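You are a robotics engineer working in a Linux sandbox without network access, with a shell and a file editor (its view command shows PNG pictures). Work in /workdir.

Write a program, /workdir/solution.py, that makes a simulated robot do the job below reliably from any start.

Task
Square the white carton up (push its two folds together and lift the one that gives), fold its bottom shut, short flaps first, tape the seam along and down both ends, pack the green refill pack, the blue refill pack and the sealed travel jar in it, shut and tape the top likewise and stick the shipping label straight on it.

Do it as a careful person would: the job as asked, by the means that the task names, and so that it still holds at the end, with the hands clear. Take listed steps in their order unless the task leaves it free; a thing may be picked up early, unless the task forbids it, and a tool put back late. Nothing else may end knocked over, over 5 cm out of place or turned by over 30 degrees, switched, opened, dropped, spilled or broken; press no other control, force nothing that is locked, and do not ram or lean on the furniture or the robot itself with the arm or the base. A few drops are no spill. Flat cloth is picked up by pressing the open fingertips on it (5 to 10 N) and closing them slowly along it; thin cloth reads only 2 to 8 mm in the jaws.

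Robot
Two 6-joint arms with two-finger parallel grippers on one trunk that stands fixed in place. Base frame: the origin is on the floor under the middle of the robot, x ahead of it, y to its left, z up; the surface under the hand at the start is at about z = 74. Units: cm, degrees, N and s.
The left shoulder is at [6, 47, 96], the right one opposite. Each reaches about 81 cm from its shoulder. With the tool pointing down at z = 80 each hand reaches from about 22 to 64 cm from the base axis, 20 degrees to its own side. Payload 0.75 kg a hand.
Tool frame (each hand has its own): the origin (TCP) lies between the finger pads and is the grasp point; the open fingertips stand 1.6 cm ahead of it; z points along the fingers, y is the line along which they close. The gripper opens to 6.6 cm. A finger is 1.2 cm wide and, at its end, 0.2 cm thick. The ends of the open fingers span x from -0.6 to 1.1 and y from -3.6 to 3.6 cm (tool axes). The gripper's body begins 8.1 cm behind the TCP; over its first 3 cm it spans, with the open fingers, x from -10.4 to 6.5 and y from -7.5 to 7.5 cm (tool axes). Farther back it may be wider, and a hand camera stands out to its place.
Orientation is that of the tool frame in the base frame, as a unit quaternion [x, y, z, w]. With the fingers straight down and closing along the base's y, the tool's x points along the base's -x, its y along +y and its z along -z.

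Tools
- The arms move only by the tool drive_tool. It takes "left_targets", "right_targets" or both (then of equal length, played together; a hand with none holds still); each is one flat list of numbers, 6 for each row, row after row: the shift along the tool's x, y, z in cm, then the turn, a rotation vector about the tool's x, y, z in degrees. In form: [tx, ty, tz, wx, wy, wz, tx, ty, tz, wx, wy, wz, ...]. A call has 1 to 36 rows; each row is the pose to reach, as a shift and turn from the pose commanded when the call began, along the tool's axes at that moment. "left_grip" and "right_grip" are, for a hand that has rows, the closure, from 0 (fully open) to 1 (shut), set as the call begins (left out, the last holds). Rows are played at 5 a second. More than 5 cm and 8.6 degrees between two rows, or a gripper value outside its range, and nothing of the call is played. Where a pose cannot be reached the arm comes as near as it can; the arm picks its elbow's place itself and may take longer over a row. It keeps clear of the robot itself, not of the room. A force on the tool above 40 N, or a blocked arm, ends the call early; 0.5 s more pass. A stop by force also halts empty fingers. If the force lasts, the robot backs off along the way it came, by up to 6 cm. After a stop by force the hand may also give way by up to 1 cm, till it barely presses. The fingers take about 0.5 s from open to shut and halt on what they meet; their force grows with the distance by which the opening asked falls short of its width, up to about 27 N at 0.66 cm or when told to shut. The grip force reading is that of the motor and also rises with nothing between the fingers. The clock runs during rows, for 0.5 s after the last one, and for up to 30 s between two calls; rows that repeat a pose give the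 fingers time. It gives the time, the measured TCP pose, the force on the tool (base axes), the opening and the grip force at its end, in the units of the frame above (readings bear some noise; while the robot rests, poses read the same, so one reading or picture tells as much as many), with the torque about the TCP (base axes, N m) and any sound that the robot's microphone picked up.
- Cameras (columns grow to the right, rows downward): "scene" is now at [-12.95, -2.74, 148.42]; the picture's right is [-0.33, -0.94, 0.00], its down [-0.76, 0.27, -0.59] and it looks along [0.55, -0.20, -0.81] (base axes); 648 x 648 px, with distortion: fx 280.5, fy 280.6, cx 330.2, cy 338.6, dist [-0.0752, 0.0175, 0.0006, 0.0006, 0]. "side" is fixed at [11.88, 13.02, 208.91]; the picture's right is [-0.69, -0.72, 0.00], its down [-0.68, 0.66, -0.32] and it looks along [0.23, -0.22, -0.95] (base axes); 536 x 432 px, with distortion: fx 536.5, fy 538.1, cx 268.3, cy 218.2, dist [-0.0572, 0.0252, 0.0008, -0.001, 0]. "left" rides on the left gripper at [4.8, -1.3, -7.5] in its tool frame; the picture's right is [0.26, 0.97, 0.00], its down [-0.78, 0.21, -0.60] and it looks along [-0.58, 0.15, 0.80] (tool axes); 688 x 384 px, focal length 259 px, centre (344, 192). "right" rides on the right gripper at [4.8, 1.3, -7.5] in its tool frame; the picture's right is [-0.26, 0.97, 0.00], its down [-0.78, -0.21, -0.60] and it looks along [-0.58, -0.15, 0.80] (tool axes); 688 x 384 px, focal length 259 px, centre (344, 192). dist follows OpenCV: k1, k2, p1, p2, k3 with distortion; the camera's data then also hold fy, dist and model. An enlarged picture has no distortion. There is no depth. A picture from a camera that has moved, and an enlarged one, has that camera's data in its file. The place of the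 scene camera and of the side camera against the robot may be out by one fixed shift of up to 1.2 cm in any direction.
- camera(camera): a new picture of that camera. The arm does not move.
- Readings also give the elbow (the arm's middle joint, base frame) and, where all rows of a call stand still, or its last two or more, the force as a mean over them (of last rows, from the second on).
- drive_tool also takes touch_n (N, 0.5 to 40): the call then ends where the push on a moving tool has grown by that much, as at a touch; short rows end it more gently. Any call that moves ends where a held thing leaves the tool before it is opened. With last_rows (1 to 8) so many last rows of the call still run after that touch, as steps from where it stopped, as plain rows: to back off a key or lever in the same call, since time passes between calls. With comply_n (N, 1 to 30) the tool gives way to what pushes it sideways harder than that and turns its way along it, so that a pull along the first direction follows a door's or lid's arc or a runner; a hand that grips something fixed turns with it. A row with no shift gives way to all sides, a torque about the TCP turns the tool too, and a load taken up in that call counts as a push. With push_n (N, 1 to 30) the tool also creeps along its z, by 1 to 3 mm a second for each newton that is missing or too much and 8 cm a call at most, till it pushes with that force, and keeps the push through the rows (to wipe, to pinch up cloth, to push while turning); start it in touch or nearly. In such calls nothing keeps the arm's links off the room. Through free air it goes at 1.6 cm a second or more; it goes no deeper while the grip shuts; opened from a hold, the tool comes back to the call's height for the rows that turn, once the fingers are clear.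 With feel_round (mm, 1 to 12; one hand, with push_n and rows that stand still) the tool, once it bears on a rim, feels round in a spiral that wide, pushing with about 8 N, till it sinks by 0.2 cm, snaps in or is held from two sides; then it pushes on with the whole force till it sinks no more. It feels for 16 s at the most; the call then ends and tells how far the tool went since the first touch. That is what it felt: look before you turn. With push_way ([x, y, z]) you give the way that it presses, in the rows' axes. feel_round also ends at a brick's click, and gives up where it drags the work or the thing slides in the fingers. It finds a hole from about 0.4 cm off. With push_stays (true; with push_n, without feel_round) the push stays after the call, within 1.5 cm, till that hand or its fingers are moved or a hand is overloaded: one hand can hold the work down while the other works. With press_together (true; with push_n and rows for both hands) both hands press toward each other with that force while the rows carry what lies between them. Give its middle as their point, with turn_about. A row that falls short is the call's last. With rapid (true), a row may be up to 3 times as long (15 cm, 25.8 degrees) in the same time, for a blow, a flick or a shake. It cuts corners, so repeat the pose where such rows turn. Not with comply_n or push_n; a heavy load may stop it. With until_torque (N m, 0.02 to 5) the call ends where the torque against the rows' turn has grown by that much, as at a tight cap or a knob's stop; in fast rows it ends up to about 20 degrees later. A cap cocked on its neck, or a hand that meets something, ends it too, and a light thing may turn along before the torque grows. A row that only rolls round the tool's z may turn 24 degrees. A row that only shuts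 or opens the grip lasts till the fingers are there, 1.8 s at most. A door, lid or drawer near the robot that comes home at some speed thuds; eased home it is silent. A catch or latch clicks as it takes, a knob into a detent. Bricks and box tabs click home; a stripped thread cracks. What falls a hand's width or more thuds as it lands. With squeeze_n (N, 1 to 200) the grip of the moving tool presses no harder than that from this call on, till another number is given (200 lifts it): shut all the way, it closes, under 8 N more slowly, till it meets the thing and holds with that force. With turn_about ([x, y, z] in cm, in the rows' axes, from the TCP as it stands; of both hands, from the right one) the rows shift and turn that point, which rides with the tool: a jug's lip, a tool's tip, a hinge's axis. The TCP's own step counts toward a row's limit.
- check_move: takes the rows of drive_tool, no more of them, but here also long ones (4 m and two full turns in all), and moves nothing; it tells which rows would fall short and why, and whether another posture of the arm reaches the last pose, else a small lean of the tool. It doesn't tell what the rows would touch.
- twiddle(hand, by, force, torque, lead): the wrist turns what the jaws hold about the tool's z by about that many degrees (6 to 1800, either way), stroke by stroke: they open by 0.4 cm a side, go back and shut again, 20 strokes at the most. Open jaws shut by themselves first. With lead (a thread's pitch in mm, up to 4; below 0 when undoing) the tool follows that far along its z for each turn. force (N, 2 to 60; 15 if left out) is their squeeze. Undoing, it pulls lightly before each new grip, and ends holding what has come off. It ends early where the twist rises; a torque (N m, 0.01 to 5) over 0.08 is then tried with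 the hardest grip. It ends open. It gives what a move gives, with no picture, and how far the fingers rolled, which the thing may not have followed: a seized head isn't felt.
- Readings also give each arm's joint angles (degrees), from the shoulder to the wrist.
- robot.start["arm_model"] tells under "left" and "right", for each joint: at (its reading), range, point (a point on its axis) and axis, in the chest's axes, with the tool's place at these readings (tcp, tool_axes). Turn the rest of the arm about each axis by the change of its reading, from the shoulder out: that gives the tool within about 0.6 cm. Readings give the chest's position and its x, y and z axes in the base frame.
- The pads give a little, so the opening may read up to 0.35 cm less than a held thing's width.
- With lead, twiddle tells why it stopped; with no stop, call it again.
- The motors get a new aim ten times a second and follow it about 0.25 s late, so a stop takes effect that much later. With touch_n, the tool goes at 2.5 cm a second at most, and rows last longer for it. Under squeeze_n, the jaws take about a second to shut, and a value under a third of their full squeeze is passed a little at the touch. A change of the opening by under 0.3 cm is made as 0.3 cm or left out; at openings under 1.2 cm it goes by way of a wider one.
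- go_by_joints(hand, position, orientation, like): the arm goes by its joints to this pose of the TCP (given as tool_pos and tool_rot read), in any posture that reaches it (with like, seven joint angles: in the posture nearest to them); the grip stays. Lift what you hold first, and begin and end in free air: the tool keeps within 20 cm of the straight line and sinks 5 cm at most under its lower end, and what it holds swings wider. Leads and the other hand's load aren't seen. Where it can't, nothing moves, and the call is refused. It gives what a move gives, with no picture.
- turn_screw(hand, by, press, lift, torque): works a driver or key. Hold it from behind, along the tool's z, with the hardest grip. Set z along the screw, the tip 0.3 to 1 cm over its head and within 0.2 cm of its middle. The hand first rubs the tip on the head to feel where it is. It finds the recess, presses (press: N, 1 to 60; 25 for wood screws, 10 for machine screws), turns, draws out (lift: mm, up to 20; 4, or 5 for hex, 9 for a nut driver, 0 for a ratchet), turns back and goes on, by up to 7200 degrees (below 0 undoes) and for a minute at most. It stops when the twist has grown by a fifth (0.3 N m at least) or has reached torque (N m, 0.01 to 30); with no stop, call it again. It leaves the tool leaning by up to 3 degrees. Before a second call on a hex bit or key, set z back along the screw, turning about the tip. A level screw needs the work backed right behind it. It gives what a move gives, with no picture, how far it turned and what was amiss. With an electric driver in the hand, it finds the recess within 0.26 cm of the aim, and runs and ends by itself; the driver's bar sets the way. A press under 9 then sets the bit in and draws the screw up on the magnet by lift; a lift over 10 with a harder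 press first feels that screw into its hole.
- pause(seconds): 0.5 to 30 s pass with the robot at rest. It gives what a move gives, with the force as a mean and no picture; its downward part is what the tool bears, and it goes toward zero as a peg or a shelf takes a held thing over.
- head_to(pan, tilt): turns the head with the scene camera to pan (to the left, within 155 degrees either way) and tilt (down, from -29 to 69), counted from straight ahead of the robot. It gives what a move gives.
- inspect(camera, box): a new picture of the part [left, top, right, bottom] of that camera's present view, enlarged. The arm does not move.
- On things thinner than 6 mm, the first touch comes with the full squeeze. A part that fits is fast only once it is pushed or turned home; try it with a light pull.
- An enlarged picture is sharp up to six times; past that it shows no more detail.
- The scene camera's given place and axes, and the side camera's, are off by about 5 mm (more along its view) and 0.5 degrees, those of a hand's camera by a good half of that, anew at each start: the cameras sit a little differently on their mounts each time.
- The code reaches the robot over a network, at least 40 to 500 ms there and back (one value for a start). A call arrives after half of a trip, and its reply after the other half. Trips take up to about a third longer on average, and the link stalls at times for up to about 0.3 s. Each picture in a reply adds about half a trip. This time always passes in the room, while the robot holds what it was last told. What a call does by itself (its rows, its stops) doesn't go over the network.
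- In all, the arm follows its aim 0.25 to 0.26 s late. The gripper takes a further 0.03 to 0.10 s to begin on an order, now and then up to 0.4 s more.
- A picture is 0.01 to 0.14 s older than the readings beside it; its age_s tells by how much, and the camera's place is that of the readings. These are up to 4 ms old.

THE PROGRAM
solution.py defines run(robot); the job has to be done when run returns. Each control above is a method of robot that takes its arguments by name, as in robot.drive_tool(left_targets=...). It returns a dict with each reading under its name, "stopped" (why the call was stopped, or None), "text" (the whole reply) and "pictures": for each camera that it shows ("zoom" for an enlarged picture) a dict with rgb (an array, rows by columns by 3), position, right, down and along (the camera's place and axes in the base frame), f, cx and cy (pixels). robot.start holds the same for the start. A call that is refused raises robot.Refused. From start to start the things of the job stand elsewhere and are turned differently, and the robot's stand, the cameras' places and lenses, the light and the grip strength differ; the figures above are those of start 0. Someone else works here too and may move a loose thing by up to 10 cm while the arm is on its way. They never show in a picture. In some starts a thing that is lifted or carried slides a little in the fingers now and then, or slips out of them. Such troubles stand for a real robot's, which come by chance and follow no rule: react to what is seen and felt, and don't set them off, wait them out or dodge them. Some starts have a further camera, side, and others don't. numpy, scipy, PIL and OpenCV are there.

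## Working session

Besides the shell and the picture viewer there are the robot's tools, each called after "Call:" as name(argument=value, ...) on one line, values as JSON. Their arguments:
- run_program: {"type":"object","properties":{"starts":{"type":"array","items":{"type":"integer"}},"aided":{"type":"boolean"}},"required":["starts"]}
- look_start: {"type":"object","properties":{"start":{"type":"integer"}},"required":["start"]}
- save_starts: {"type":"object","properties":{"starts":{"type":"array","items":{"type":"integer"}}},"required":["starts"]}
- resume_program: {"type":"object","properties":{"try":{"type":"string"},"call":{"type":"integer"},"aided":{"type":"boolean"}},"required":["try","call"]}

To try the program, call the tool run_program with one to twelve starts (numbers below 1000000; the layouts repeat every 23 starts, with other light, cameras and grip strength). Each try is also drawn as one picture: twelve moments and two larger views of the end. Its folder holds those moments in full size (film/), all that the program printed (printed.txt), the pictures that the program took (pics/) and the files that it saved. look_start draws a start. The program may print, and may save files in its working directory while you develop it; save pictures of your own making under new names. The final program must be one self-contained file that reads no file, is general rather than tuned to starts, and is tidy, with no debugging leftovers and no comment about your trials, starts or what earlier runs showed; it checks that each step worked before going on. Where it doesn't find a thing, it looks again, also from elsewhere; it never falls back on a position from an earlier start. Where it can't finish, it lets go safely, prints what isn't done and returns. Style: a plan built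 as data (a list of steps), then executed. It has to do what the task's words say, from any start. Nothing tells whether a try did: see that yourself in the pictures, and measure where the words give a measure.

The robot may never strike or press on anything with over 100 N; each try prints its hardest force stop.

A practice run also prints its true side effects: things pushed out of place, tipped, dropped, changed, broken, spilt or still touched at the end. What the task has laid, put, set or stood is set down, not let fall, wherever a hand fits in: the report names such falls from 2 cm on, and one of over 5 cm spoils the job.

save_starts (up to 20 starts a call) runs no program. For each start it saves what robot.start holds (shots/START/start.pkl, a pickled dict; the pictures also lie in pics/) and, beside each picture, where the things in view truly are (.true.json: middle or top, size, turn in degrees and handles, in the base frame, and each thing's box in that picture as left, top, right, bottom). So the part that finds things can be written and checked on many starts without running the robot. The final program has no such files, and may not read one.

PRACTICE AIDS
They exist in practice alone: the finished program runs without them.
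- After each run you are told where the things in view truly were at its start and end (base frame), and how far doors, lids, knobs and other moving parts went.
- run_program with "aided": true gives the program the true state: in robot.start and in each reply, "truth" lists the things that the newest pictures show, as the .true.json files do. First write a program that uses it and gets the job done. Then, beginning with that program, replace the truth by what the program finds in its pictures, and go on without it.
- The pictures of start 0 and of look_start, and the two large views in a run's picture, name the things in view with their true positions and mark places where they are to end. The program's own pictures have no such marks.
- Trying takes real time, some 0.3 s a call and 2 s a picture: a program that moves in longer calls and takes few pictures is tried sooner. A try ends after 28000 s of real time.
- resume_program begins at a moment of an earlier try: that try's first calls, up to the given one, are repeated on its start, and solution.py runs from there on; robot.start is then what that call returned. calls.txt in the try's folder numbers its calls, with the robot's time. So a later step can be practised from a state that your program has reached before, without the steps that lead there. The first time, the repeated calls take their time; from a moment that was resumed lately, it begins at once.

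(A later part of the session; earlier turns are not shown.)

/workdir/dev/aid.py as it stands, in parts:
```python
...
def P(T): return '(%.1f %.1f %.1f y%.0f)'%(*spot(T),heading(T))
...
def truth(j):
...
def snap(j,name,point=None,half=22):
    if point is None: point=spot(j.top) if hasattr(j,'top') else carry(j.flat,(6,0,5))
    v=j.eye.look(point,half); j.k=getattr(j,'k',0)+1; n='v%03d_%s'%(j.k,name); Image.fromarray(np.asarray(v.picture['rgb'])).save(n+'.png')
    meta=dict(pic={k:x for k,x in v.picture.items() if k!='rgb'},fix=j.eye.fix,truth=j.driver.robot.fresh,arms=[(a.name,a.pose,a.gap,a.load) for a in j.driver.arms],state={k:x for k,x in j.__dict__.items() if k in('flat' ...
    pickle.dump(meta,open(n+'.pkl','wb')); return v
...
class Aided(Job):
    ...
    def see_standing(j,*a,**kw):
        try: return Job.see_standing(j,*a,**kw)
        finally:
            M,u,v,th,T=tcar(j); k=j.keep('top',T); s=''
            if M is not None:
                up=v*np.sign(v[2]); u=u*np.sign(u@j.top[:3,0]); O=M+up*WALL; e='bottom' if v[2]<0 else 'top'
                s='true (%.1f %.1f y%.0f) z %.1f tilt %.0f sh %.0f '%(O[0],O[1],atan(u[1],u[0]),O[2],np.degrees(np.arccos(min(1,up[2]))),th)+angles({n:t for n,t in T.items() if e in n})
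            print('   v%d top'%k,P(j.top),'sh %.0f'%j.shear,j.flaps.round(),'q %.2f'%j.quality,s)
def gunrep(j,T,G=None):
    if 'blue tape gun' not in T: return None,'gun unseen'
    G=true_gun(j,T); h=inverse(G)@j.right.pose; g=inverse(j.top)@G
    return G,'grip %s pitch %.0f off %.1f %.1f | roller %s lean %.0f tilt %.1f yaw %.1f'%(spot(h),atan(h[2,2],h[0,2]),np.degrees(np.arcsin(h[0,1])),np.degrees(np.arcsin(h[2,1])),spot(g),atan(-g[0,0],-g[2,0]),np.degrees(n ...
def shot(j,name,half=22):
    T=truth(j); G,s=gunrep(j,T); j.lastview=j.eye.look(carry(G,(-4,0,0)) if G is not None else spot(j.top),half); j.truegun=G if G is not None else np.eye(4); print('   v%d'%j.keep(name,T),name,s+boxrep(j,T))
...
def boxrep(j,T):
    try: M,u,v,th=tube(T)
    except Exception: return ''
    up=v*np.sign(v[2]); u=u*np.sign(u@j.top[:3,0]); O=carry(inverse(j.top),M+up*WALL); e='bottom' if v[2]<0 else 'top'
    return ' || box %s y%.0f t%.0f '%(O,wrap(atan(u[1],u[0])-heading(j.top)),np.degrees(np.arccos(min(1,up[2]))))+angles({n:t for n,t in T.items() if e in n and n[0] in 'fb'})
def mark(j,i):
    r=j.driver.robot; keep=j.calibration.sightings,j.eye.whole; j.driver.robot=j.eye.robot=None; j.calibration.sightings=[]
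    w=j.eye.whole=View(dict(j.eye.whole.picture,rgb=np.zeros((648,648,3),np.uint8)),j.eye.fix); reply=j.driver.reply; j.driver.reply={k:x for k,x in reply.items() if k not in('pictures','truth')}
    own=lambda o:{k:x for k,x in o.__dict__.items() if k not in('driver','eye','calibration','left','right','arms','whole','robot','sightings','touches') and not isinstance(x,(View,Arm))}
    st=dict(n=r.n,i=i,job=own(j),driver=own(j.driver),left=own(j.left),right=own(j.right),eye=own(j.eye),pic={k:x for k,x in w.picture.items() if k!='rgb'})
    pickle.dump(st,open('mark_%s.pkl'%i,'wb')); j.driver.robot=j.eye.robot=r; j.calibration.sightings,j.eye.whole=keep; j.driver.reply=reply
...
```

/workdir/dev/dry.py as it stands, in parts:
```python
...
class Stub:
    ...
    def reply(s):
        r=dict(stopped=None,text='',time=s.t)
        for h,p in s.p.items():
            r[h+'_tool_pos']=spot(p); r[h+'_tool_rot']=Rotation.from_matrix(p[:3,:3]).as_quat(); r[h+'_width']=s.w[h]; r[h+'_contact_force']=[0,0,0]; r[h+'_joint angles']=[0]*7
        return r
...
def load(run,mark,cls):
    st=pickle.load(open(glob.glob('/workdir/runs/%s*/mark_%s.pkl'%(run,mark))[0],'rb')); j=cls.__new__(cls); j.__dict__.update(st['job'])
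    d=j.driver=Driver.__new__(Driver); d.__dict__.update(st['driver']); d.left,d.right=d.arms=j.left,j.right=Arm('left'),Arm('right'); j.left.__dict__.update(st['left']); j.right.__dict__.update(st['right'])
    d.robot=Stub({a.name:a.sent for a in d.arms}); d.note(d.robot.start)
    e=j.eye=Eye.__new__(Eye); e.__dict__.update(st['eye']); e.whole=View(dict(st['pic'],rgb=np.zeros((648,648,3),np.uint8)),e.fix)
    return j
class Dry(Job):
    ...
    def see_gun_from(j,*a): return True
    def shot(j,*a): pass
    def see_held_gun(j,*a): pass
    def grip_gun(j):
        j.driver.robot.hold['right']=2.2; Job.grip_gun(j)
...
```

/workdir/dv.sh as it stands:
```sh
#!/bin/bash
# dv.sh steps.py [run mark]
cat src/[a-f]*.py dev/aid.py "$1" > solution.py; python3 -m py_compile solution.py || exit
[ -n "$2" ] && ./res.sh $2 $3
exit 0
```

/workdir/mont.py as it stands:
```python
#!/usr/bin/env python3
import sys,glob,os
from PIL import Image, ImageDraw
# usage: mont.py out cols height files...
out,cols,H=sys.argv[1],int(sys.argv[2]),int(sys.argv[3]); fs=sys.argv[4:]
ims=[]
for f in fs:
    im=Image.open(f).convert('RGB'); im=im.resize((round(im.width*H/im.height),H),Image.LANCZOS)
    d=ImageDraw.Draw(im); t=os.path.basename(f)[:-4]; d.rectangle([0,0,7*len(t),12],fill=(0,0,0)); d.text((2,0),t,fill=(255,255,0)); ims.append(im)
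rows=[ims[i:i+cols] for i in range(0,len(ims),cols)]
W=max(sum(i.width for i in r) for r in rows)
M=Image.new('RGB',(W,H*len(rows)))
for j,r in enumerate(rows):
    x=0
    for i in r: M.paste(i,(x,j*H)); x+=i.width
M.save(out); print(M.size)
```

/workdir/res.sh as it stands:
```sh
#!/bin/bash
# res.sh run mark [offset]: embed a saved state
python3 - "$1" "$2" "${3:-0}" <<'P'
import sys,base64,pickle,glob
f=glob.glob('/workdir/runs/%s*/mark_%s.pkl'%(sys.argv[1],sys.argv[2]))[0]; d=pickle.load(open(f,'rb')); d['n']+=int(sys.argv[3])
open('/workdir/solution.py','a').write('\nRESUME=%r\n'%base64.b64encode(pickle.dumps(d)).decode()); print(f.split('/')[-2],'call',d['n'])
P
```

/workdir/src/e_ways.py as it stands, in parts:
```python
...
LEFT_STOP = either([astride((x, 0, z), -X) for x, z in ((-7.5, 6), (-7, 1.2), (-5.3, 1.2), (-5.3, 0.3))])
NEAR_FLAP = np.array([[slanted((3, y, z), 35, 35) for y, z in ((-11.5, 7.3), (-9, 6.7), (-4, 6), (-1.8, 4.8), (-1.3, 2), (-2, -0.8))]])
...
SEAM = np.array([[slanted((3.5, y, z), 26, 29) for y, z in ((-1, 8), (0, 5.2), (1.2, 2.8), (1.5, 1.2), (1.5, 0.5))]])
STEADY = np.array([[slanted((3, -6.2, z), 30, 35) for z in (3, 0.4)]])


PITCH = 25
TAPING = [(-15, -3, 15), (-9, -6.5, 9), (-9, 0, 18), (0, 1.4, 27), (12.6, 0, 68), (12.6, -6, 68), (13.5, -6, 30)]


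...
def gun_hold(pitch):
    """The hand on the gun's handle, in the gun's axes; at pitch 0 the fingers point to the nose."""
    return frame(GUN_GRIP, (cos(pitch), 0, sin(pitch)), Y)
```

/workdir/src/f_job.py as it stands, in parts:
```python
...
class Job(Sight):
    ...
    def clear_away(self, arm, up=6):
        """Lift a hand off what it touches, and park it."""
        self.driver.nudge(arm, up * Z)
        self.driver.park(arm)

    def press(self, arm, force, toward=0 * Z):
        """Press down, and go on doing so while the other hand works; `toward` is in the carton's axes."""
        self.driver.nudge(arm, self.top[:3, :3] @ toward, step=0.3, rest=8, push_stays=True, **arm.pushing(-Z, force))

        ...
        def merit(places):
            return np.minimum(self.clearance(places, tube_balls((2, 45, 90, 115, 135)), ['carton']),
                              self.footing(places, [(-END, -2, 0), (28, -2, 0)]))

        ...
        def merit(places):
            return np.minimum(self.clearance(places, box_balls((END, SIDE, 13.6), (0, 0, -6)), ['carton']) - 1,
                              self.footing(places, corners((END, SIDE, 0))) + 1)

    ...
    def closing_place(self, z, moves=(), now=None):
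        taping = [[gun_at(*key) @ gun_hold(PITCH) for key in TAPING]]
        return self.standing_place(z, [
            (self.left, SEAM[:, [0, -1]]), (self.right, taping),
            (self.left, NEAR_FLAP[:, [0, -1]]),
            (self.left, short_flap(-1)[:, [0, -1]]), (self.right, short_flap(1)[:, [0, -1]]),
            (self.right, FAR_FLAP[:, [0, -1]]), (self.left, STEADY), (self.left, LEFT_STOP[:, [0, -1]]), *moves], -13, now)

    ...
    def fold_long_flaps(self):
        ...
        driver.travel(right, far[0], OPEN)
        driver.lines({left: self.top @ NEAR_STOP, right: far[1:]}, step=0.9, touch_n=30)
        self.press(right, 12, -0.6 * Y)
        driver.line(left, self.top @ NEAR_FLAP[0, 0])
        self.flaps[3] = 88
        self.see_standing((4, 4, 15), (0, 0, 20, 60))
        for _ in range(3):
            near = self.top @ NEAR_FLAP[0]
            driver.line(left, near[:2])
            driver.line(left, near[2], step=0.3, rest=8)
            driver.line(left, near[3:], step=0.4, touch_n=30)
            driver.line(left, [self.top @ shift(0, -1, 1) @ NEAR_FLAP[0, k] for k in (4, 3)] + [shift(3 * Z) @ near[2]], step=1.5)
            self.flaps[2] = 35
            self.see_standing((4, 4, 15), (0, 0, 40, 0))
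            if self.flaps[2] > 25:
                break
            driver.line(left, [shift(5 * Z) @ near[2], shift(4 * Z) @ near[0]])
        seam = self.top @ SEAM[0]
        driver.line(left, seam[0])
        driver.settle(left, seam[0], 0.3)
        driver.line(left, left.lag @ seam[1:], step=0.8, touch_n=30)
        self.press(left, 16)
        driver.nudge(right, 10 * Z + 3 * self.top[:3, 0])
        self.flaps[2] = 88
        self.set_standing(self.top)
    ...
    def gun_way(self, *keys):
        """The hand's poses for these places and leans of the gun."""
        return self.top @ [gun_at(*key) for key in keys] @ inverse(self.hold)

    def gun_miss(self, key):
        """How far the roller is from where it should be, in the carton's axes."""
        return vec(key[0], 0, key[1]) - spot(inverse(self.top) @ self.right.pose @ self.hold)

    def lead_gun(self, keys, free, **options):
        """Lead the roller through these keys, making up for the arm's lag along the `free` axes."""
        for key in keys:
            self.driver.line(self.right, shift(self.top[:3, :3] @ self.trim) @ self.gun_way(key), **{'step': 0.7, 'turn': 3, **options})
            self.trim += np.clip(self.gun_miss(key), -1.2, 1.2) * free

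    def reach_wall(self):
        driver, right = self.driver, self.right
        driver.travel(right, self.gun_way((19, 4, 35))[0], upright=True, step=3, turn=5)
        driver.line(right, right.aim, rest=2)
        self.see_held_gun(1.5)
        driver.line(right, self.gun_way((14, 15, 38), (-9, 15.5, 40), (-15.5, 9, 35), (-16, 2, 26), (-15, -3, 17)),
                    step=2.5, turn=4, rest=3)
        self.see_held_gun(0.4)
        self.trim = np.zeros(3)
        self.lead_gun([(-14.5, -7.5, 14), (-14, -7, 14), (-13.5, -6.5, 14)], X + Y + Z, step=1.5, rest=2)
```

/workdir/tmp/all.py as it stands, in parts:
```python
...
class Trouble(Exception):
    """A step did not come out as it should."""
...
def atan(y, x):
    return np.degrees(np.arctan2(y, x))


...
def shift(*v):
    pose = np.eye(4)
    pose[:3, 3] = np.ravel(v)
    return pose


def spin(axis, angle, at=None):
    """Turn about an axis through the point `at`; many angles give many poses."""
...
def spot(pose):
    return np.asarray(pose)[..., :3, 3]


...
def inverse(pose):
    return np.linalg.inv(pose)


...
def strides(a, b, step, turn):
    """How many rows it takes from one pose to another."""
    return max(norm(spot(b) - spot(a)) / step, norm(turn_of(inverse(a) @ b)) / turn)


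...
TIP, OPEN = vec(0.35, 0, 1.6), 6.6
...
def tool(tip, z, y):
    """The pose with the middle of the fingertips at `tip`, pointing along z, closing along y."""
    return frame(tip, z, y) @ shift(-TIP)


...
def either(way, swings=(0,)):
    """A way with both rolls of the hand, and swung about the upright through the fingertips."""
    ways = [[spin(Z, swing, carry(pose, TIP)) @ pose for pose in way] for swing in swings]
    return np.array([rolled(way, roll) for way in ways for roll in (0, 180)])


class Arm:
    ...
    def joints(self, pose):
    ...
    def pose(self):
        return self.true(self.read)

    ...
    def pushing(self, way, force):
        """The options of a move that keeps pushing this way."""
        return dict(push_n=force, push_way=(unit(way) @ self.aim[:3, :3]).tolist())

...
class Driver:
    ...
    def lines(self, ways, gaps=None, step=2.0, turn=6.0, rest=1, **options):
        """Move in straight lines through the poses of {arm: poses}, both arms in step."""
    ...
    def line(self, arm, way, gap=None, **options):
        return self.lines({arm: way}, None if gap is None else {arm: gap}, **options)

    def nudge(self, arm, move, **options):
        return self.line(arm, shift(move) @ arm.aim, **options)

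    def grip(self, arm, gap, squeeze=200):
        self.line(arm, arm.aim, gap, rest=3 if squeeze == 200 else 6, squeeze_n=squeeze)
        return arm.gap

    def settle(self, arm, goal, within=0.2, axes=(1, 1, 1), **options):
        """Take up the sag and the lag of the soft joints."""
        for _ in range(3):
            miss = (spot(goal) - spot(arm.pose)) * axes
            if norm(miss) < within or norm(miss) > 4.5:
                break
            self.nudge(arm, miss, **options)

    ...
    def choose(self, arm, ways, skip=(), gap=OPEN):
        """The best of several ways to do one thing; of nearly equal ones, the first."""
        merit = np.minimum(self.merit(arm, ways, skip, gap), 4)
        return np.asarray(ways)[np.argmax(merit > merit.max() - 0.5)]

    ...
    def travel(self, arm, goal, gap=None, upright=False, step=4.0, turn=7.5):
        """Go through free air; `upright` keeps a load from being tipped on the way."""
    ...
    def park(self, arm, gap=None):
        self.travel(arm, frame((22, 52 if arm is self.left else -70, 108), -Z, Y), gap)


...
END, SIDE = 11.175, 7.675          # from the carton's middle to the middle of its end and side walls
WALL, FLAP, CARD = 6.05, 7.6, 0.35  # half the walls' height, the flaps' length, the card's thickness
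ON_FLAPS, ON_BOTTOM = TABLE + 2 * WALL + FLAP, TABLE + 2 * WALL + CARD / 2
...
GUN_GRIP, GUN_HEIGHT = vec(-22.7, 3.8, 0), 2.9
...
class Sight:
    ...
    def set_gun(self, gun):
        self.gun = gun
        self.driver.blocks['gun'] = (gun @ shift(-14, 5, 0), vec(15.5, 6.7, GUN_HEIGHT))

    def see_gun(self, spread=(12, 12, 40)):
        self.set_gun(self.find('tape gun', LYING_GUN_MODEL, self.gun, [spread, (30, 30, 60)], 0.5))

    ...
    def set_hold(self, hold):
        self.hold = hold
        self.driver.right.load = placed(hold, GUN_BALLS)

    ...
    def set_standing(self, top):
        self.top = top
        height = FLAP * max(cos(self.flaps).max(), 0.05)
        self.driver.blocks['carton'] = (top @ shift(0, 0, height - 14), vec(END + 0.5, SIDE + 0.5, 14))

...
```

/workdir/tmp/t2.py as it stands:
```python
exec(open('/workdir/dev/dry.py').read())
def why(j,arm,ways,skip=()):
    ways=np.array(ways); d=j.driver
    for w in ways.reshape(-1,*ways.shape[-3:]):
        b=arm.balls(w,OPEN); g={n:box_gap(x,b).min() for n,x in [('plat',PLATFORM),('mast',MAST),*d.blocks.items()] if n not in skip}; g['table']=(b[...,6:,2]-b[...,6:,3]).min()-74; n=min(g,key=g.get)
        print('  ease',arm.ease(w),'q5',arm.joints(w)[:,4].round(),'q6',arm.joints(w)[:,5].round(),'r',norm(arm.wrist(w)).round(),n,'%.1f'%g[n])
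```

```bash
cd /workdir && python3 - <<'EOF'
s=open('src/e_ways.py').read()
a=s.index("STEADY = "); b=s.index("PITCH = ")
s=s[:a]+"\n"+s[b:]
s=s.replace("(0, 1.4, 27), (12.6, 0, 68)","(0, 1.4, 27), (11, 1.4, 30), (12.6, 0, 68)")
open('src/e_ways.py','w').write(s)
s=open('src/f_job.py').read()
s=s.replace("(self.left, STEADY), ","")
a=s.index("            driver.line(left, near[:2])"); b=s.index("            self.flaps[2] = 35")
s=s[:a]+'''            driver.line(left, near[:2])
            driver.line(left, near[2:], step=0.4, touch_n=30)
            driver.line(left, [near[3], self.top @ SEAM[0, 0]], step=1.5)
'''+s[b:]
s=s.replace("driver.line(left, [shift(5 * Z) @ near[2], shift(4 * Z) @ near[0]])","driver.line(left, [shift(6 * Z) @ near[2], shift(5 * Z) @ near[0]])")
a=s.index("    def lead_gun(")
s=s[:a]+'''    def lead_gun(self, keys, free, **options):
        """Lead the roller through these keys, making up for the arm's lag along the `free` axes."""
        for key in keys:
            self.driver.line(self.right, shift(self.top[:3, :3] @ self.trim) @ self.gun_way(key), **{'step': 0.7, 'turn': 3, **options})
            self.trim += np.clip(self.gun_miss(key), -1.2, 1.2) * free

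    def see_roller(self):
        """Where the roller is, in the carton's axes; the next keys are counted from there."""
        self.see_held_gun(0.4)
        aimed, roller = spot(inverse(self.top) @ [self.right.aim, self.right.pose] @ self.hold)
        self.trim = aimed - roller
        return roller

    def reach_wall(self):
        driver, right = self.driver, self.right
        driver.travel(right, self.gun_way((19, 4, 35))[0], upright=True, step=3, turn=5)
        driver.line(right, right.aim, rest=2)
        self.see_held_gun(1.5)
        driver.line(right, self.gun_way((14, 15, 38), (-9, 15.5, 40), (-15.5, 9, 35), (-16, 2, 26), (-15, -3, 17)),
                    step=2.5, turn=4, rest=3)
        self.see_roller()
        self.lead_gun([(-14.5, -6.5, 14), (-14, -6.5, 14), (-13.5, -6.5, 14)], X + Y + Z, step=1.5, rest=2)

    def tape_left_wall(self):
        """Lean the roller on the wall, as hard as the gun bears in the jaws, and roll up it onto the top."""
        self.lead_gun([(-11, -6.5, 12), (-9, -6.5, 9), (-8, -6.5, 7), (-7, -6.5, 5)], Y)
        self.lead_gun([(-7, z, lean) for z, lean in ((-5.5, 6), (-4, 9), (-2.5, 13), (-1, 17), (0, 18))], Y + Z, step=0.5)
        unloaded, trim = self.hold, self.trim
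        for z in (0.8, 1.3, 1.7, 2.1, 2.5):
            self.hold, self.trim = unloaded, trim
            self.lead_gun([(-7, z, 18)], Y, step=0.25, rest=3)
            if self.see_roller()[0] > -9.6:
                return self.press(self.right, 11, 0.7 * X)
        raise Trouble('the roller does not get onto the carton')

    def tape_top(self):
        driver, left, right = self.driver, self.left, self.right
        driver.line(left, [shift(7 * Z) @ left.aim, self.top @ shift(0, -6, 1) @ NEAR_FLAP[0, 0]], step=1.5)
        for x in np.r_[np.arange(self.see_roller()[0] + 2, 9.5, 2), 10.4]:
            self.trim[2] = spot(right.aim @ self.hold)[2] - self.top[2, 3] - 1.3
            self.lead_gun([(x, 1.3, np.interp(x, (-8, 2), (20, 28)))], X + Y, rest=2, **right.pushing(-Z, 11))
            self.say(x)
            if abs(self.gun_miss((x, 1.3))[2]) > 2.5:
                raise Trouble('the roller has left the carton')

    def tape_right_wall(self):
        driver, left, right = self.driver, self.left, self.right
        self.see_standing((3, 3, 10), (0, 0, 0, 0))
        stop = driver.choose(left, self.top @ LEFT_STOP, ['carton'])
        driver.travel(left, stop[0], OPEN)
        driver.settle(left, stop[0], 0.3)
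        driver.line(left, left.lag @ stop[1:], step=0.8)
        self.press(left, 12, 0.5 * X)
        self.see_roller()
        self.trim *= Y
        self.lead_gun([(12, 3.2, 48)], Y)
        self.see_roller()
        self.lead_gun([(13.6, 0.7, 62), (13.6, -1, 68)], X + Y + Z)
        self.see_roller()
        self.lead_gun([(13, -1.2, 68), (11.5, -1.2, 68)], Y + Z)
        self.say('on')
        along = self.top[:3, 0]
        driver.line(right, right.aim, rest=8, **right.pushing(-along, 8))
        self.see_roller()
        for z, lean in (-1, 66), (-2.5, 64), (-4, 62), (-5.5, 60), (-5.5, 52), (-5.5, 45), (-5.5, 38), (-5.5, 31):
            self.trim[0] = spot(inverse(self.top) @ right.aim @ self.hold)[0] - 12.6
            self.lead_gun([(12.6, z, lean)], Y + Z, step=0.5, rest=2, **right.pushing(-along, 8))
            self.say((z, lean))
        self.trim *= Y + Z
        self.lead_gun([(15, -5.5, 35), (20, -2, 35)], Y)
'''
open('src/f_job.py','w').write(s)
s=open('dev/aid.py').read()
s=s.replace("def mark(j,i):","""def say(j,k):
    T=truth(j); print(np.round(k,1) if not isinstance(k,str) else k,'fk',spot(inverse(j.top)@j.right.pose@j.hold),gunrep(j,T)[1][5:].replace(' tilt',' t').replace(' yaw',' y')+boxrep(j,T),j.driver.reply['right_ft_torque'][0])
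Aided.say=say
def mark(j,i):""")
open('dev/aid.py','w').write(s)
s=open('dev/dry.py').read()
s=s.replace("    def shot(j,*a): pass\n","    def shot(j,*a): pass\n    def say(j,*a): pass\n")
open('dev/dry.py','w').write(s)
EOF
cat > dev/s1.py <<'EOF'
STEPS=[('survey',),('clear_goods',),('drag_flat',),('square_up',),('stand_up',),('fold_short_flaps',),('fold_long_flaps',),('take_gun',),('reach_wall',),('tape_left_wall',),('tape_top',),('tape_right_wall',),('show',)]
def show(j):
    j.clear_away(j.left,8); j.shot('off'); snap(j,'box')
EOF
cat > tmp/t3.py <<'EOF'
exec(open('/workdir/tmp/t2.py').read())
j=load('100',6,Dry); 
for n in ('fold_long_flaps','take_gun','reach_wall','tape_left_wall','tape_top','tape_right_wall'):
    try: getattr(j,n)(); print(n,j.driver.robot.t)
    except Trouble as e: print(n,e)
EOF
python3 tmp/t3.py; ./dv.sh dev/s1.py 100 6
```

```text
fold_long_flaps 48.2
take_gun 68.80000000000001
reach_wall 83.2
tape_left_wall 101.9
tape_top 121.40000000000003
tape_right_wall 171.40000000000003
100_start12 call 197
```

```bash
cd /workdir && sed -i 's/self.lead_gun(\[(12, 3.2, 48)\], Y)/self.lead_gun([(11.5, 3.2, 48)], Y)/' src/f_job.py && ./dv.sh dev/s1.py 100 6
```

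```text
100_start12 call 197
```

Call:
resume_program(try="runs/100_start12", call=197, aided=true)

```text
start 12: the program ran to its end; ended at 670 s after 157 calls; force stops 0; side effects: order gun is still touched; picture: runs/115_start12/film.png
truly, at the start (base frame, cm): white carton middle [40.0, -12.5, 74.2], turned -90.0 degrees; refill pack middle [26.2, 9.2, 76.0], turned 78.0 degrees; white carton inside top [34.5, -12.5, 81.8], turned -90.0 degrees; refill pack middle [37.0, 10.0, 76.0], turned -93.0 degrees; sealed travel jar middle [27.2, 27.3, 79.1], turned 106.0 degrees; shipping label middle [50.0, 14.0, 81.5], turned -90.0 degrees; white carton left bottom flap middle [30.5, -9.0, 74.8], turned to 0.0 degrees (shut 90.0, open 0.0); white carton left wall middle [40.0, -9.0, 74.8], turned to 2.0 degrees (shut 90.0, open 0.0); white carton front bottom flap middle [30.1, -12.5, 74.2], turned to 0.0 degrees (shut 90.0, open 0.0); white carton left top flap middle [49.5, -9.0, 74.8], turned to 0.0 degrees (shut 90.0, open 0.0); white carton front top flap middle [49.9, -12.5, 74.2], turned to 0.0 degrees (shut 90.0, open 0.0); white carton back bottom flap middle [30.1, -27.5, 75.1], turned to 0.0 degrees (shut 90.0, open 0.0); white carton back wall middle [40.0, -27.5, 75.1], turned to 178.0 degrees (shut 90.0, open 0.0); white carton back top flap middle [49.9, -27.5, 75.1], turned to 0.0 degrees (shut 90.0, open 0.0); label feeder middle [52.6, 14.0, 77.7], turned -90.0 degrees
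truly, at the end (base frame, cm): white carton middle [23.3, -12.8, 87.6], turned -94.0 degrees; refill pack middle [60.8, 37.8, 76.0], turned 0.0 degrees; white carton inside top [31.0, -13.4, 93.1], turned -94.0 degrees; refill pack middle [43.3, 37.7, 76.0], turned -179.0 degrees; sealed travel jar middle [27.2, 27.3, 79.1], turned 106.0 degrees; shipping label middle [50.0, 14.0, 81.5], turned -90.0 degrees; blue tape gun middle [28.1, -35.8, 107.2], turned 84.0 degrees; white carton right bottom flap middle [30.4, -20.9, 92.2], turned to 106.4 degrees (shut 90.0, open 0.0); white carton right wall middle [30.2, -24.6, 87.6], turned to 89.8 degrees (shut 90.0, open 0.0); white carton front bottom flap middle [27.1, -13.1, 93.6], turned to 91.2 degrees (shut 90.0, open 0.0); white carton back bottom flap middle [34.9, -13.7, 93.6], turned to 91.3 degrees (shut 90.0, open 0.0); white carton right top flap middle [30.1, -24.6, 78.2], turned to -0.0 degrees (shut 90.0, open 0.0); white carton back wall middle [38.7, -14.0, 87.6], turned to 90.2 degrees (shut 90.0, open 0.0); white carton left bottom flap middle [31.6, -5.9, 92.3], turned to 105.6 degrees (shut 90.0, open 0.0)
truly, parts that move: white carton left bottom flap turns from 90 (shut) to 0 (open) degrees: 0 at the start, 0 to 107.5 on the way, 105.6 at the end; white carton left wall turns from 90 (shut) to 0 (open) degrees: 2 at the start, 2 to 89.8 on the way, 89.8 at the end; white carton front bottom flap turns from 90 (shut) to 0 (open) degrees: 0 at the start, -1.3 to 91.4 on the way, 91.2 at the end; white carton left top flap turns from 90 (shut) to 0 (open) degrees: 0 at the start, 0 to 1.2 on the way, 1 at the end; white carton front top flap turns from 90 (shut) to 0 (open) degrees: 0 at the start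, -2 to 5 on the way, 0.9 at the end; white carton back bottom flap turns from 90 (shut) to 0 (open) degrees: 0 at the start, -1.3 to 91.5 on the way, 91.3 at the end; white carton back wall turns from 90 (shut) to 0 (open) degrees: 178 at the start, 90.2 to 178 on the way, 90.2 at the end; white carton back top flap turns from 90 (shut) to 0 (open) degrees: 0 at the start, -3.4 to 0.5 on the way, -1.7 at the end
106 rbf=106
   v28 held q 0.85 err [ 0.1 -0.1  0.2] grip [-25.    3.7   0. ] pitch 22 off 7.6 1.4 | roller [7.4 1.1 1.2] lean 40 tilt 3.0 yaw 0.8
   [305 drive_tool]  ['heard: rip']
   v29 held q 0.87 err [-0.1  0.   0.1] grip [-25.2   3.5   0.1] pitch 21 off -4.9 -2.7 | roller [16.3 -0.8 -1.5] lean 35 tilt -2.1 yaw 4.4
   v30 held q 0.88 err [ 0.3  0.4 -0.6] grip [-25.2   3.6   0. ] pitch 22 off -4.7 -1.7 | roller [13.4 -0.1 -1.1] lean 66 tilt 0.1 yaw 0.2
   [315 drive_tool]  ['heard: rip']
on fk [13.   1.  -1.7] [-25.2   3.5   0. ] pitch 22 off -7.7 -1.5 | roller [13.4  0.7 -2.1] lean 63 t 3.0 y 0.7 || box [ 0.2  0.7 -0. ] y-0 t0 bbf=91 fbf=91 -1.84
   v31 held q 0.86 err [-0.   0.1 -0.2] grip [-25.2   3.4   0. ] pitch 22 off -7.9 -1.5 | roller [13.3  0.7 -2.2] lean 62 tilt 3.0 yaw 0.7
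[-1 66] fk [12.8 -0.1 -1.4] [-25.1   3.5   0. ] pitch 21 off -9.3 -2.0 | roller [13.4  0.  -1.7] lean 60 t 3.9 y 1.0 || box [ 0.1  0.7 -0. ] y-0 t0 bbf=91 fbf=91 -1.98
[-2.5 64. ] fk [12.8  0.2 -1.8] [-25.2   3.5  -0. ] pitch 22 off -9.2 -1.5 | roller [13.3 -0.  -2. ] lean 59 t 3.9 y 0.4 || box [ 0.1  0.7 -0. ] y-0 t0 bbf=91 fbf=91 -1.57
   [328 drive_tool]  ['heard: rip']
[-4 62] fk [12.8 -0.2 -3.8] [-25.2   3.5  -0. ] pitch 22 off -9.3 -1.7 | roller [13.3 -0.3 -4.1] lean 57 t 3.0 y 0.6 || box [ 0.1  0.7 -0. ] y-0 t0 bbf=91 fbf=91 -1.39
[-5.5 60. ] fk [12.8  0.  -5.3] [-25.2   3.6   0.1] pitch 21 off -9.1 -2.0 | roller [13.2  0.1 -5.5] lean 56 t 2.9 y 1.4 || box [ 0.1  0.7 -0. ] y-0 t0 bbf=91 fbf=91 -1.23
[-5.5 52. ] fk [12.8 -0.4 -6.1] [-25.1   3.5  -0. ] pitch 21 off -9.4 -2.7 | roller [13.4 -0.5 -6.2] lean 47 t 1.9 y 0.7 || box [ 0.1  0.7 -0. ] y-0 t0 bbf=91 fbf=91 -1.26
   [337 drive_tool]  ['heard: snap']
[-5.5 45. ] fk [12.8 -0.4 -5.7] [-25.1   3.6  -0. ] pitch 21 off -9.3 -3.0 | roller [13.4 -0.3 -5.8] lean 40 t 1.0 y 0.9 || box [ 0.1  0.7 -0. ] y-0 t0 bbf=91 fbf=91 -1.4
[-5.5 38. ] fk [13.  -0.1 -5.3] [-25.1   3.5  -0.1] pitch 21 off -9.7 -2.0 | roller [13.7  0.2 -5.3] lean 33 t 2.0 y -0.3 || box [ 0.2  0.9 -0. ] y-0 t0 bbf=91 fbf=91 -1.38
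[-5.5 31. ] fk [13.4  0.4 -4.9] [-25.    3.5  -0. ] pitch 22 off -9.7 -2.0 | roller [14.2  0.4 -4.8] lean 26 t 1.9 y -0.8 || box [ 0.2  0.9 -0. ] y-0 t0 bbf=91 fbf=91 -1.09
#12 tape_right_wall done: call 347 t=660 cpu 6 margin 2.4
   v32 off grip [-25.1   3.4   0. ] pitch 21 off -6.4 -2.7 | roller [19.7 -0.6 -1. ] lean 35 tilt 0.1 yaw 0.6 || box [ 0.4  0.2 -0. ] y1 t0 bbf=91 fbf=91
#13 show done: call 354 t=668 cpu 1 margin 2.4
```

```bash
cd /workdir && cat runs/115_start12/printed.txt | cut -c1-200 | head -44
```

```text
   v19 top (30.9 -12.7 93.7 y-96) sh 90 [98. 98.  2. 92.] q 0.53 true (31.1 -12.8 y-95) z 93.6 tilt 0 sh 88 bbf=90 fbf=1 lbf=102 rbf=104
   v20 top (30.6 -12.9 93.7 y-95) sh 90 [98. 98. 50. 92.] q 0.66 true (31.0 -12.8 y-96) z 93.6 tilt 0 sh 90 bbf=91 fbf=48 lbf=102 rbf=105
   v21 top (30.6 -12.9 93.7 y-96) sh 90 [98. 98. 88. 92.] q 0.71 true (31.0 -12.8 y-96) z 93.6 tilt 0 sh 90 bbf=91 fbf=89 lbf=107 rbf=109
#7 fold_long_flaps done: call 223 t=483 cpu 4 margin 2.4
   v22 hand gun (55.6 -54.8 76.9 y11) -> (56.2 -54.9 76.9 y12) q 0.85 true (55.5 -55.7 76.9 y10)
#8 take_gun done: call 235 t=511 cpu 1 margin 2.4
   v23 held q 0.85 err [ 0.1  0.4 -0.2] grip [-23.7   3.6   0.1] pitch 23 off -0.0 -0.5 | roller [19.6  1.1  3.5] lean 33 tilt 1.0 yaw 1.0
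   v24 held q 0.81 err [ 0.1 -0.6  0.5] grip [-24.9   3.5  -0.2] pitch 23 off -1.7 0.0 | roller [-14.4  -0.3  -4.9] lean 15 tilt 0.0 yaw -0.2
#9 reach_wall done: call 247 t=530 cpu 2 margin 2.4
   [252 drive_tool]  ['heard: rip']
   [255 drive_tool]  ['heard: rip']
   [257 drive_tool]  ['heard: rip']
   v25 held q 0.82 err [ 0.2  0.  -0. ] grip [-25.1   3.6  -0.2] pitch 24 off 0.7 -0.7 | roller [-8.8  0.8  1.4] lean 19 tilt -1.9 yaw -0.1
#10 tape_left_wall done: call 261 t=552 cpu 1 margin 2.4
   v26 held q 0.83 err [ 0.3 -0.3  0.1] grip [-25.1   3.6  -0.2] pitch 25 off 0.7 0.5 | roller [-8.8  1.   1.3] lean 21 tilt -0.8 yaw -1.2
   [266 drive_tool]  ['heard: rip']
-6.5 fk [-6.8  0.2  1.1] [-25.1   3.6  -0.2] pitch 24 off 2.4 0.2 | roller [-7.9  0.7  1.3] lean 26 t 0.1 y -1.9 || box [-0.   0.5 -0. ] y0 t0 bbf=91 fbf=91 0.3
   [269 drive_tool]  ['heard: rip']
-4.5 fk [-4.5 -0.3  0.6] [-25.1   3.7  -0.1] pitch 23 off 5.5 -0.0 | roller [-6.8  0.6  1.3] lean 30 t 1.0 y -1.5 || box [-0.   0.5 -0. ] y0 t0 bbf=91 fbf=91 0.38
-2.5 fk [-2.6 -0.   0.4] [-25.    3.7  -0.2] pitch 23 off 6.1 0.5 | roller [-5.   0.9  1.2] lean 33 t 1.0 y -1.6 || box [-0.   0.5 -0. ] y0 t0 bbf=91 fbf=91 0.59
   [275 drive_tool]  ['heard: rip']
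-0.5 fk [-0.7  0.1  0.3] [-25.1   3.7  -0.1] pitch 23 off 6.0 1.4 | roller [-3.1  1.1  1.2] lean 35 t 2.0 y -1.8 || box [-0.   0.5 -0. ] y0 t0 bbf=91 fbf=91 0.62
   [278 drive_tool]  ['heard: rip']
1.5 fk [1.4 0.  0.2] [-25.1   3.7  -0.1] pitch 23 off 6.3 1.0 | roller [-1.1  1.1  1.2] lean 37 t 1.9 y -1.0 || box [-0.   0.5 -0. ] y0 t0 bbf=91 fbf=91 0.75
   [281 drive_tool]  ['heard: rip']
3.5 fk [3.3 0.1 0.1] [-25.    3.6  -0.1] pitch 23 off 6.0 0.7 | roller [0.9 1.2 1.2] lean 38 t 2.0 y -0.3 || box [-0.   0.5 -0. ] y0 t0 bbf=91 fbf=91 1.02
   [284 drive_tool]  ['heard: rip']
5.5 fk [5.2 0.1 0. ] [-25.1   3.7  -0.1] pitch 23 off 6.7 1.4 | roller [2.6 1.2 1.2] lean 39 t 2.1 y -0.5 || box [-0.   0.5 -0. ] y0 t0 bbf=91 fbf=91 1.38
   [287 drive_tool]  ['heard: rip']
7.5 fk [ 7.3  0.  -0.1] [-25.    3.7  -0.1] pitch 23 off 6.2 1.7 | roller [4.9 1.  1.1] lean 39 t 2.1 y -0.5 || box [-0.   0.5 -0. ] y0 t0 bbf=91 fbf=91 1.63
   [290 drive_tool]  ['heard: rip']
10.4 fk [10.1  0.1 -0.1] [-25.    3.7  -0. ] pitch 23 off 6.8 1.4 | roller [7.6 1.1 1.2] lean 40 t 2.1 y 0.2 || box [-0.   0.5 -0. ] y0 t0 bbf=91 fbf=91 1.8
#11 tape_top done: call 292 t=584 cpu 1 margin 2.4
   v27 top (30.8 -13.0 93.7 y-95) sh 90 [98. 98. 88. 92.] q 0.51 true (31.1 -12.9 y-96) z 93.6 tilt 0 sh 90 bbf=91 fbf=91 lbf=106 rbf=106
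   v28 held q 0.85 err [ 0.1 -0.1  0.2] grip [-25.    3.7   0. ] pitch 22 off 7.6 1.4 | roller [7.4 1.1 1.2] lean 40 tilt 3.0 yaw 0.8
   [305 drive_tool]  ['heard: rip']
   v29 held q 0.87 err [-0.1  0.   0.1] grip [-25.2   3.5   0.1] pitch 21 off -4.9 -2.7 | roller [16.3 -0.8 -1.5] lean 35 tilt -2.1 yaw 4.4
   v30 held q 0.88 err [ 0.3  0.4 -0.6] grip [-25.2   3.6   0. ] pitch 22 off -4.7 -1.7 | roller [13.4 -0.1 -1.1] lean 66 tilt 0.1 yaw 0.2
   [315 drive_tool]  ['heard: rip']
on fk [13.   1.  -1.7] [-25.2   3.5   0. ] pitch 22 off -7.7 -1.5 | roller [13.4  0.7 -2.1] lean 63 t 3.0 y 0.7 || box [ 0.2  0.7 -0. ] y-0 t0 bbf=91 fbf=91 -1.84
   v31 held q 0.86 err [-0.   0.1 -0.2] grip [-25.2   3.4   0. ] pitch 22 off -7.9 -1.5 | roller [13.3  0.7 -2.2] lean 62 tilt 3.0 yaw 0.7
[-1 66] fk [12.8 -0.1 -1.4] [-25.1   3.5   0. ] pitch 21 off -9.3 -2.0 | roller [13.4  0.  -1.7] lean 60 t 3.9 y 1.0 || box [ 0.1  0.7 -0. ] y-0 t0 bbf=91 fbf=91 -1.98
[-2.5 64. ] fk [12.8  0.2 -1.8] [-25.2   3.5  -0. ] pitch 22 off -9.2 -1.5 | roller [13.3 -0.  -2. ] lean 59 t 3.9 y 0.4 || box [ 0.1  0.7 -0. ] y-0 t0 bbf=91 fbf=91 -1.57
   [328 drive_tool]  ['heard: rip']
```

```bash
cd /workdir && ls runs/115_start12/pics | tail -12; python3 mont.py tmp/m.png 2 700 runs/115_start12/v033_box.png $(ls runs/115_start12/pics/*side.png | tail -1)
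```

```text
389_scene.json
389_scene.png
390_side.json
390_side.png
396_scene.json
396_scene.png
397_side.json
397_side.png
398_zoom.json
398_zoom.png
399_zoom.json
399_zoom.png
(1569, 700)
```

View /workdir/tmp/m.png

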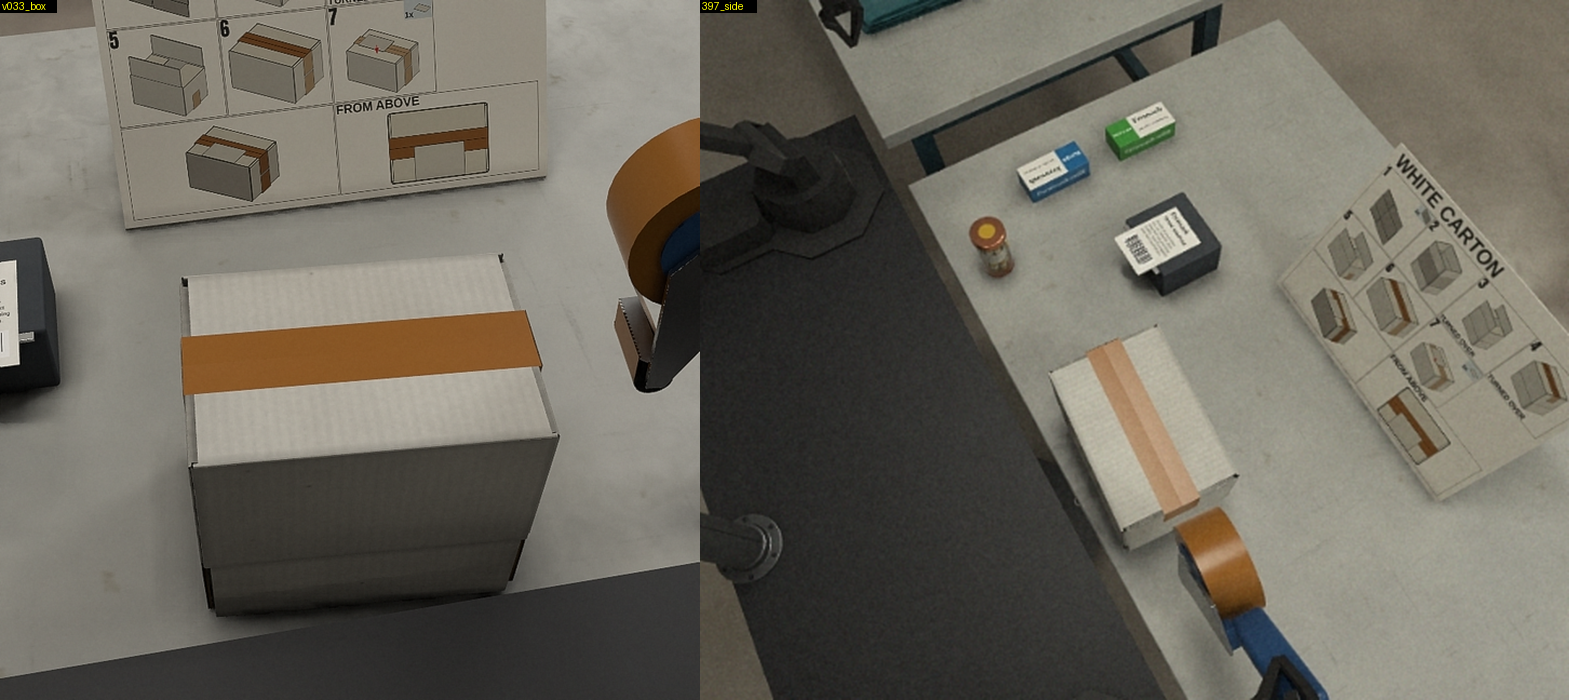

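```bash
cd /workdir && python3 - <<'EOF'
s=open('src/f_job.py').read()
a=s.index("    def tape_left_wall(")
s=s[:a]+'''    def tape_left_wall(self):
        """Lean the roller on the wall, as hard as the gun bears in the jaws, and roll up it onto the top."""
        self.lead_gun([(-11, -6.5, 12), (-9, -6.5, 9), (-8, -6.5, 7), (-7, -6.5, 5)], Y)
        self.lead_gun([(-7, z, lean) for z, lean in ((-5.5, 6), (-4, 9), (-2.5, 13), (-1, 17), (0, 18))], Y + Z, step=0.5)
        self.unloaded, trim = self.hold, self.trim
        for z in (0.8, 1.3, 1.7, 2.1, 2.5):
            self.hold, self.trim = self.unloaded, trim
            self.lead_gun([(-7, z, 18)], Y, step=0.25, rest=3)
            if self.see_roller()[0] > -9.6:
                return self.press(self.right, 11, 0.7 * X)
        raise Trouble('the roller does not get onto the carton')

    def tape_top(self):
        driver, left, right = self.driver, self.left, self.right
        driver.line(left, [shift(7 * Z) @ left.aim, self.top @ shift(0, -6, 1) @ NEAR_FLAP[0, 0]], step=1.5)
        for end in 2, 10.2:
            start = self.see_roller()[0]
            for x in np.linspace(start, end, 2 + int(abs(end - start) / 2))[1:]:
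                self.trim[2] = spot(right.aim @ self.hold)[2] - self.top[2, 3] - 1.3
                self.lead_gun([(x, 1.3, np.interp(x, (-8, 2, 3), (20, 26, 32)))], X + Y, rest=2, **right.pushing(-Z, 11))
                if abs(self.gun_miss((x, 1.3))[2]) > 2.5:
                    raise Trouble('the roller has left the carton')
        self.say(x)

    def tape_right_wall(self):
        """Roll down the wall against the left hand, and tip the blade onto the tape."""
        driver, left, right = self.driver, self.left, self.right
        self.see_standing((3, 3, 10), (0, 0, 0, 0))
        stop = driver.choose(left, self.top @ LEFT_STOP, ['carton'])
        driver.travel(left, stop[0], OPEN)
        driver.settle(left, stop[0], 0.3)
        driver.line(left, left.lag @ stop[1:], step=0.8)
        self.press(left, 12, 0.5 * X)
        self.set_hold(self.unloaded)
        self.trim *= Y
        self.lead_gun([(12.7, 1.7, 45)], Y)
        self.see_roller()
        self.lead_gun([(14, 0.5, 60), (14, -0.8, 68)], X + Y + Z)
        self.see_roller()
        self.lead_gun([(13.3, -0.8, 68), (11.8, -0.8, 68)], Y + Z)
        driver.line(right, right.aim, rest=8, **right.pushing(-self.top[:3, 0], 8))
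        self.see_roller()
        for z, lean in (-1, 64), (-2.5, 62), (-4, 60), (-5.5, 58), (-5.5, 52), (-5.5, 47), (-5.5, 42), (-5.5, 37):
            self.trim[0] = spot(inverse(self.top) @ right.aim @ self.hold)[0] - 13
            driver.heard = ''
            self.lead_gun([(13, z, lean)], Y + Z, step=0.5, rest=2, **right.pushing(-self.top[:3, 0], 8))
            if 'snap' in driver.heard and lean < 55:
                break
        self.say((z, lean))
        self.trim *= Y + Z
        self.lead_gun([(16, -5.5, 45), (20, -2, 35)], Y)
        driver.line(left, [shift(-1.5 * self.top[:3, 0] + 3 * Z) @ left.aim, stop[0]])
        driver.park(left)

    def put_gun_back(self):
        """Set its nose on the table and lay it down, while it turns in the jaws."""
        driver, arm = self.driver, self.right
        self.see_held_gun(0.4)
        hand, home = inverse(self.hold), self.gun
        pitch = atan(hand[2, 2], hand[0, 2])
        way = driver.choose(arm, [[home @ spin(Y, rise, (1.4, 0, -GUN_HEIGHT)) @ shift(spot(hand) - GUN_GRIP) @ gun_hold(p)
                                   for rise, p in zip(np.linspace(66, 0, 7), np.linspace(pitch, tilt - 90, 7))]
                                  for tilt in (20, 10, 30)], ['gun'])
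        driver.travel(arm, shift(5 * Z) @ way[0], upright=True, step=3, turn=5)
        arm.load = arm.load[:0]
        driver.line(arm, [*way[:-1], shift(0.4 * Z) @ way[-1]], step=1, turn=4, rest=3)
        driver.grip(arm, 5.5)
        driver.nudge(arm, 9 * Z)
        self.set_gun(home)
        driver.park(arm)
        self.see_gun()
        if strides(home, self.gun, 4, 20) > 1:
            raise Trouble('the tape gun is not back in its place')

    # ---- packing

    def turn_over(self):
        """Take the carton by its end walls between both hands, and roll it onto its taped bottom."""
        driver = self.driver
        for _ in range(4):
            self.see_standing(give=(0, 0, 0, 0))
            options = [{arm: self.top @ end_press(-arm.side, way) for arm in driver.arms} for way in (1, -1)]
            option = max(options, key=lambda option: min(driver.merit(arm, ways, ['carton'], 4).max() for arm, ways in option.items()))
            ways = {arm: driver.choose(arm, ways, ['carton'], 4) for arm, ways in option.items()}
            for arm, way in ways.items():
                driver.travel(arm, way[0], 4)
                driver.settle(arm, way[0], 0.3)
            if not self.see_standing(give=(0, 0, 0, 0)):
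                break
        driver.lines({arm: way[1] for arm, way in ways.items()}, step=0.8, rest=3)
        driver.lines({arm: way[2:-1] for arm, way in ways.items()}, step=1, turn=5, rest=3)
        driver.lines({arm: way[-1] for arm, way in ways.items()}, step=0.8)
        self.top, self.flaps = shift(0, 0, ON_BOTTOM - ON_FLAPS) @ self.top, np.zeros(4)
        self.set_standing(self.top)
        for arm in driver.arms:
            self.clear_away(arm)
        self.see_standing(give=(20, 20, 30, 30))
'''
open('src/f_job.py','w').write(s)
s=open('src/e_ways.py').read()
s=s.replace("\n\nPITCH = 25",'''

def end_press(end, way):
    """Ways for a level hand to come up to an end wall, press on it, roll the carton over one way, and let go."""
    low, up = -WALL - 3, 2 * WALL + 3 - FLAP - WALL + 2.4
    keys = [(3, 0, 0), (-2.2, 0, 0), (-2.2, 5, 0), (-2.2, 6, 60), (-2.2, 6, 120), (-2.2, 5, 180), (-2.2, -1.4, 180), (3, -0.7, 180)]
    return either([shift(end * (END + out), 0, low + z) @ spin(X, way * roll) @ tool(0 * Z, -end * X, Z) for out, z, roll in keys])


PITCH = 25''').replace("    low, up = -WALL - 3, 2 * WALL + 3 - FLAP - WALL + 2.4\n","").replace("low + z)","z - WALL - 3)")
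open('src/e_ways.py','w').write(s)
EOF
cat > tmp/t3.py <<'EOF'
exec(open('/workdir/tmp/t2.py').read())
j=load('115',12,Dry); print(P(j.top))
for a in j.driver.arms:
  for way in (1,-1):
    W=j.top@end_press(-a.side,way); print(a.name,way); why(j,a,W,['carton']); print('   q4',a.joints(W)[...,3].round())
for n in ('put_gun_back','turn_over'):
    try: getattr(j,n)(); print(n,j.driver.robot.t)
    except Trouble as e: print(n,e)
EOF
python3 tmp/t3.py
```

```text
(30.8 -13.0 93.7 y-95)
left 1
  ease [6.  5.3 7.4 7.6 7.5 7.2 4.6 5.6] q5 [77. 72. 69. 68. 68. 69. 73. 77.] q6 [-108. -111. -115.  -56.    3.   64.   69.   72.] r [39. 42. 41. 41. 41. 41. 43. 39.] jar 0.6
  ease [ 5.9  5.2  7.2  7.8 -0.5  7.4  4.8  5.7] q5 [77. 72. 69. 68. 68. 69. 73. 78.] q6 [  71.   68.   64.  122. -177. -115. -110. -107.] r [39. 42. 41. 41. 41. 41. 42. 39.] jar 0.6
   q4 [[-124. -129. -127. -127. -126. -126. -128. -123.]
 [-123. -128. -126. -126. -126. -127. -129. -124.]]
left -1
  ease [ 6.   5.3  7.4 -0.5  7.8  7.2  4.6  5.6] q5 [77. 72. 69. 68. 68. 69. 73. 77.] q6 [-108. -111. -115. -177.  122.   64.   69.   72.] r [39. 42. 41. 41. 41. 41. 43. 39.] jar 0.6
  ease [5.9 5.2 7.2 7.5 7.6 7.4 4.8 5.7] q5 [77. 72. 69. 68. 68. 69. 73. 78.] q6 [  71.   68.   64.    3.  -56. -115. -110. -107.] r [39. 42. 41. 41. 41. 41. 42. 39.] jar 0.6
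   q4 [[-124. -129. -127. -126. -126. -126. -128. -123.]
 [-123. -128. -126. -126. -127. -127. -129. -124.]]
right 1
  ease [7.2 7.2 8.1 7.8 4.4 7.7 6.3 6.7] q5 [90. 91. 89. 88. 88. 89. 92. 90.] q6 [ -95.  -93.  -84. -142.  157.   94.   84.   83.] r [25. 25. 24. 23. 23. 23. 25. 24.] table 1.1
  ease [7.1 7.2 7.7 7.7 7.9 8.1 6.3 6.7] q5 [90. 91. 89. 88. 88. 89. 91. 90.] q6 [ 84.  86.  94.  36. -23. -84. -95. -96.] r [24. 25. 23. 23. 23. 24. 26. 25.] table 0.7
   q4 [[ 91. 104. 104. 104. 105. 105. 105.  91.]
 [ 91. 105. 105. 105. 104. 104. 104.  91.]]
right -1
  ease [7.2 7.2 8.1 7.9 7.7 7.7 6.3 6.7] q5 [90. 91. 89. 88. 88. 89. 92. 90.] q6 [-95. -93. -84. -23.  36.  94.  84.  83.] r [25. 25. 24. 23. 23. 23. 25. 24.] table 1.1
  ease [7.1 7.2 7.7 4.4 7.8 8.1 6.3 6.7] q5 [90. 91. 89. 88. 88. 89. 91. 90.] q6 [  84.   86.   94.  157. -142.  -84.  -95.  -96.] r [24. 25. 23. 23. 23. 24. 26. 25.] table 0.7
   q4 [[ 91. 104. 104. 104. 105. 105. 105.  91.]
 [ 91. 105. 105. 105. 104. 104. 104.  91.]]
put_gun_back 19.0
turn_over 62.000000000000014
```

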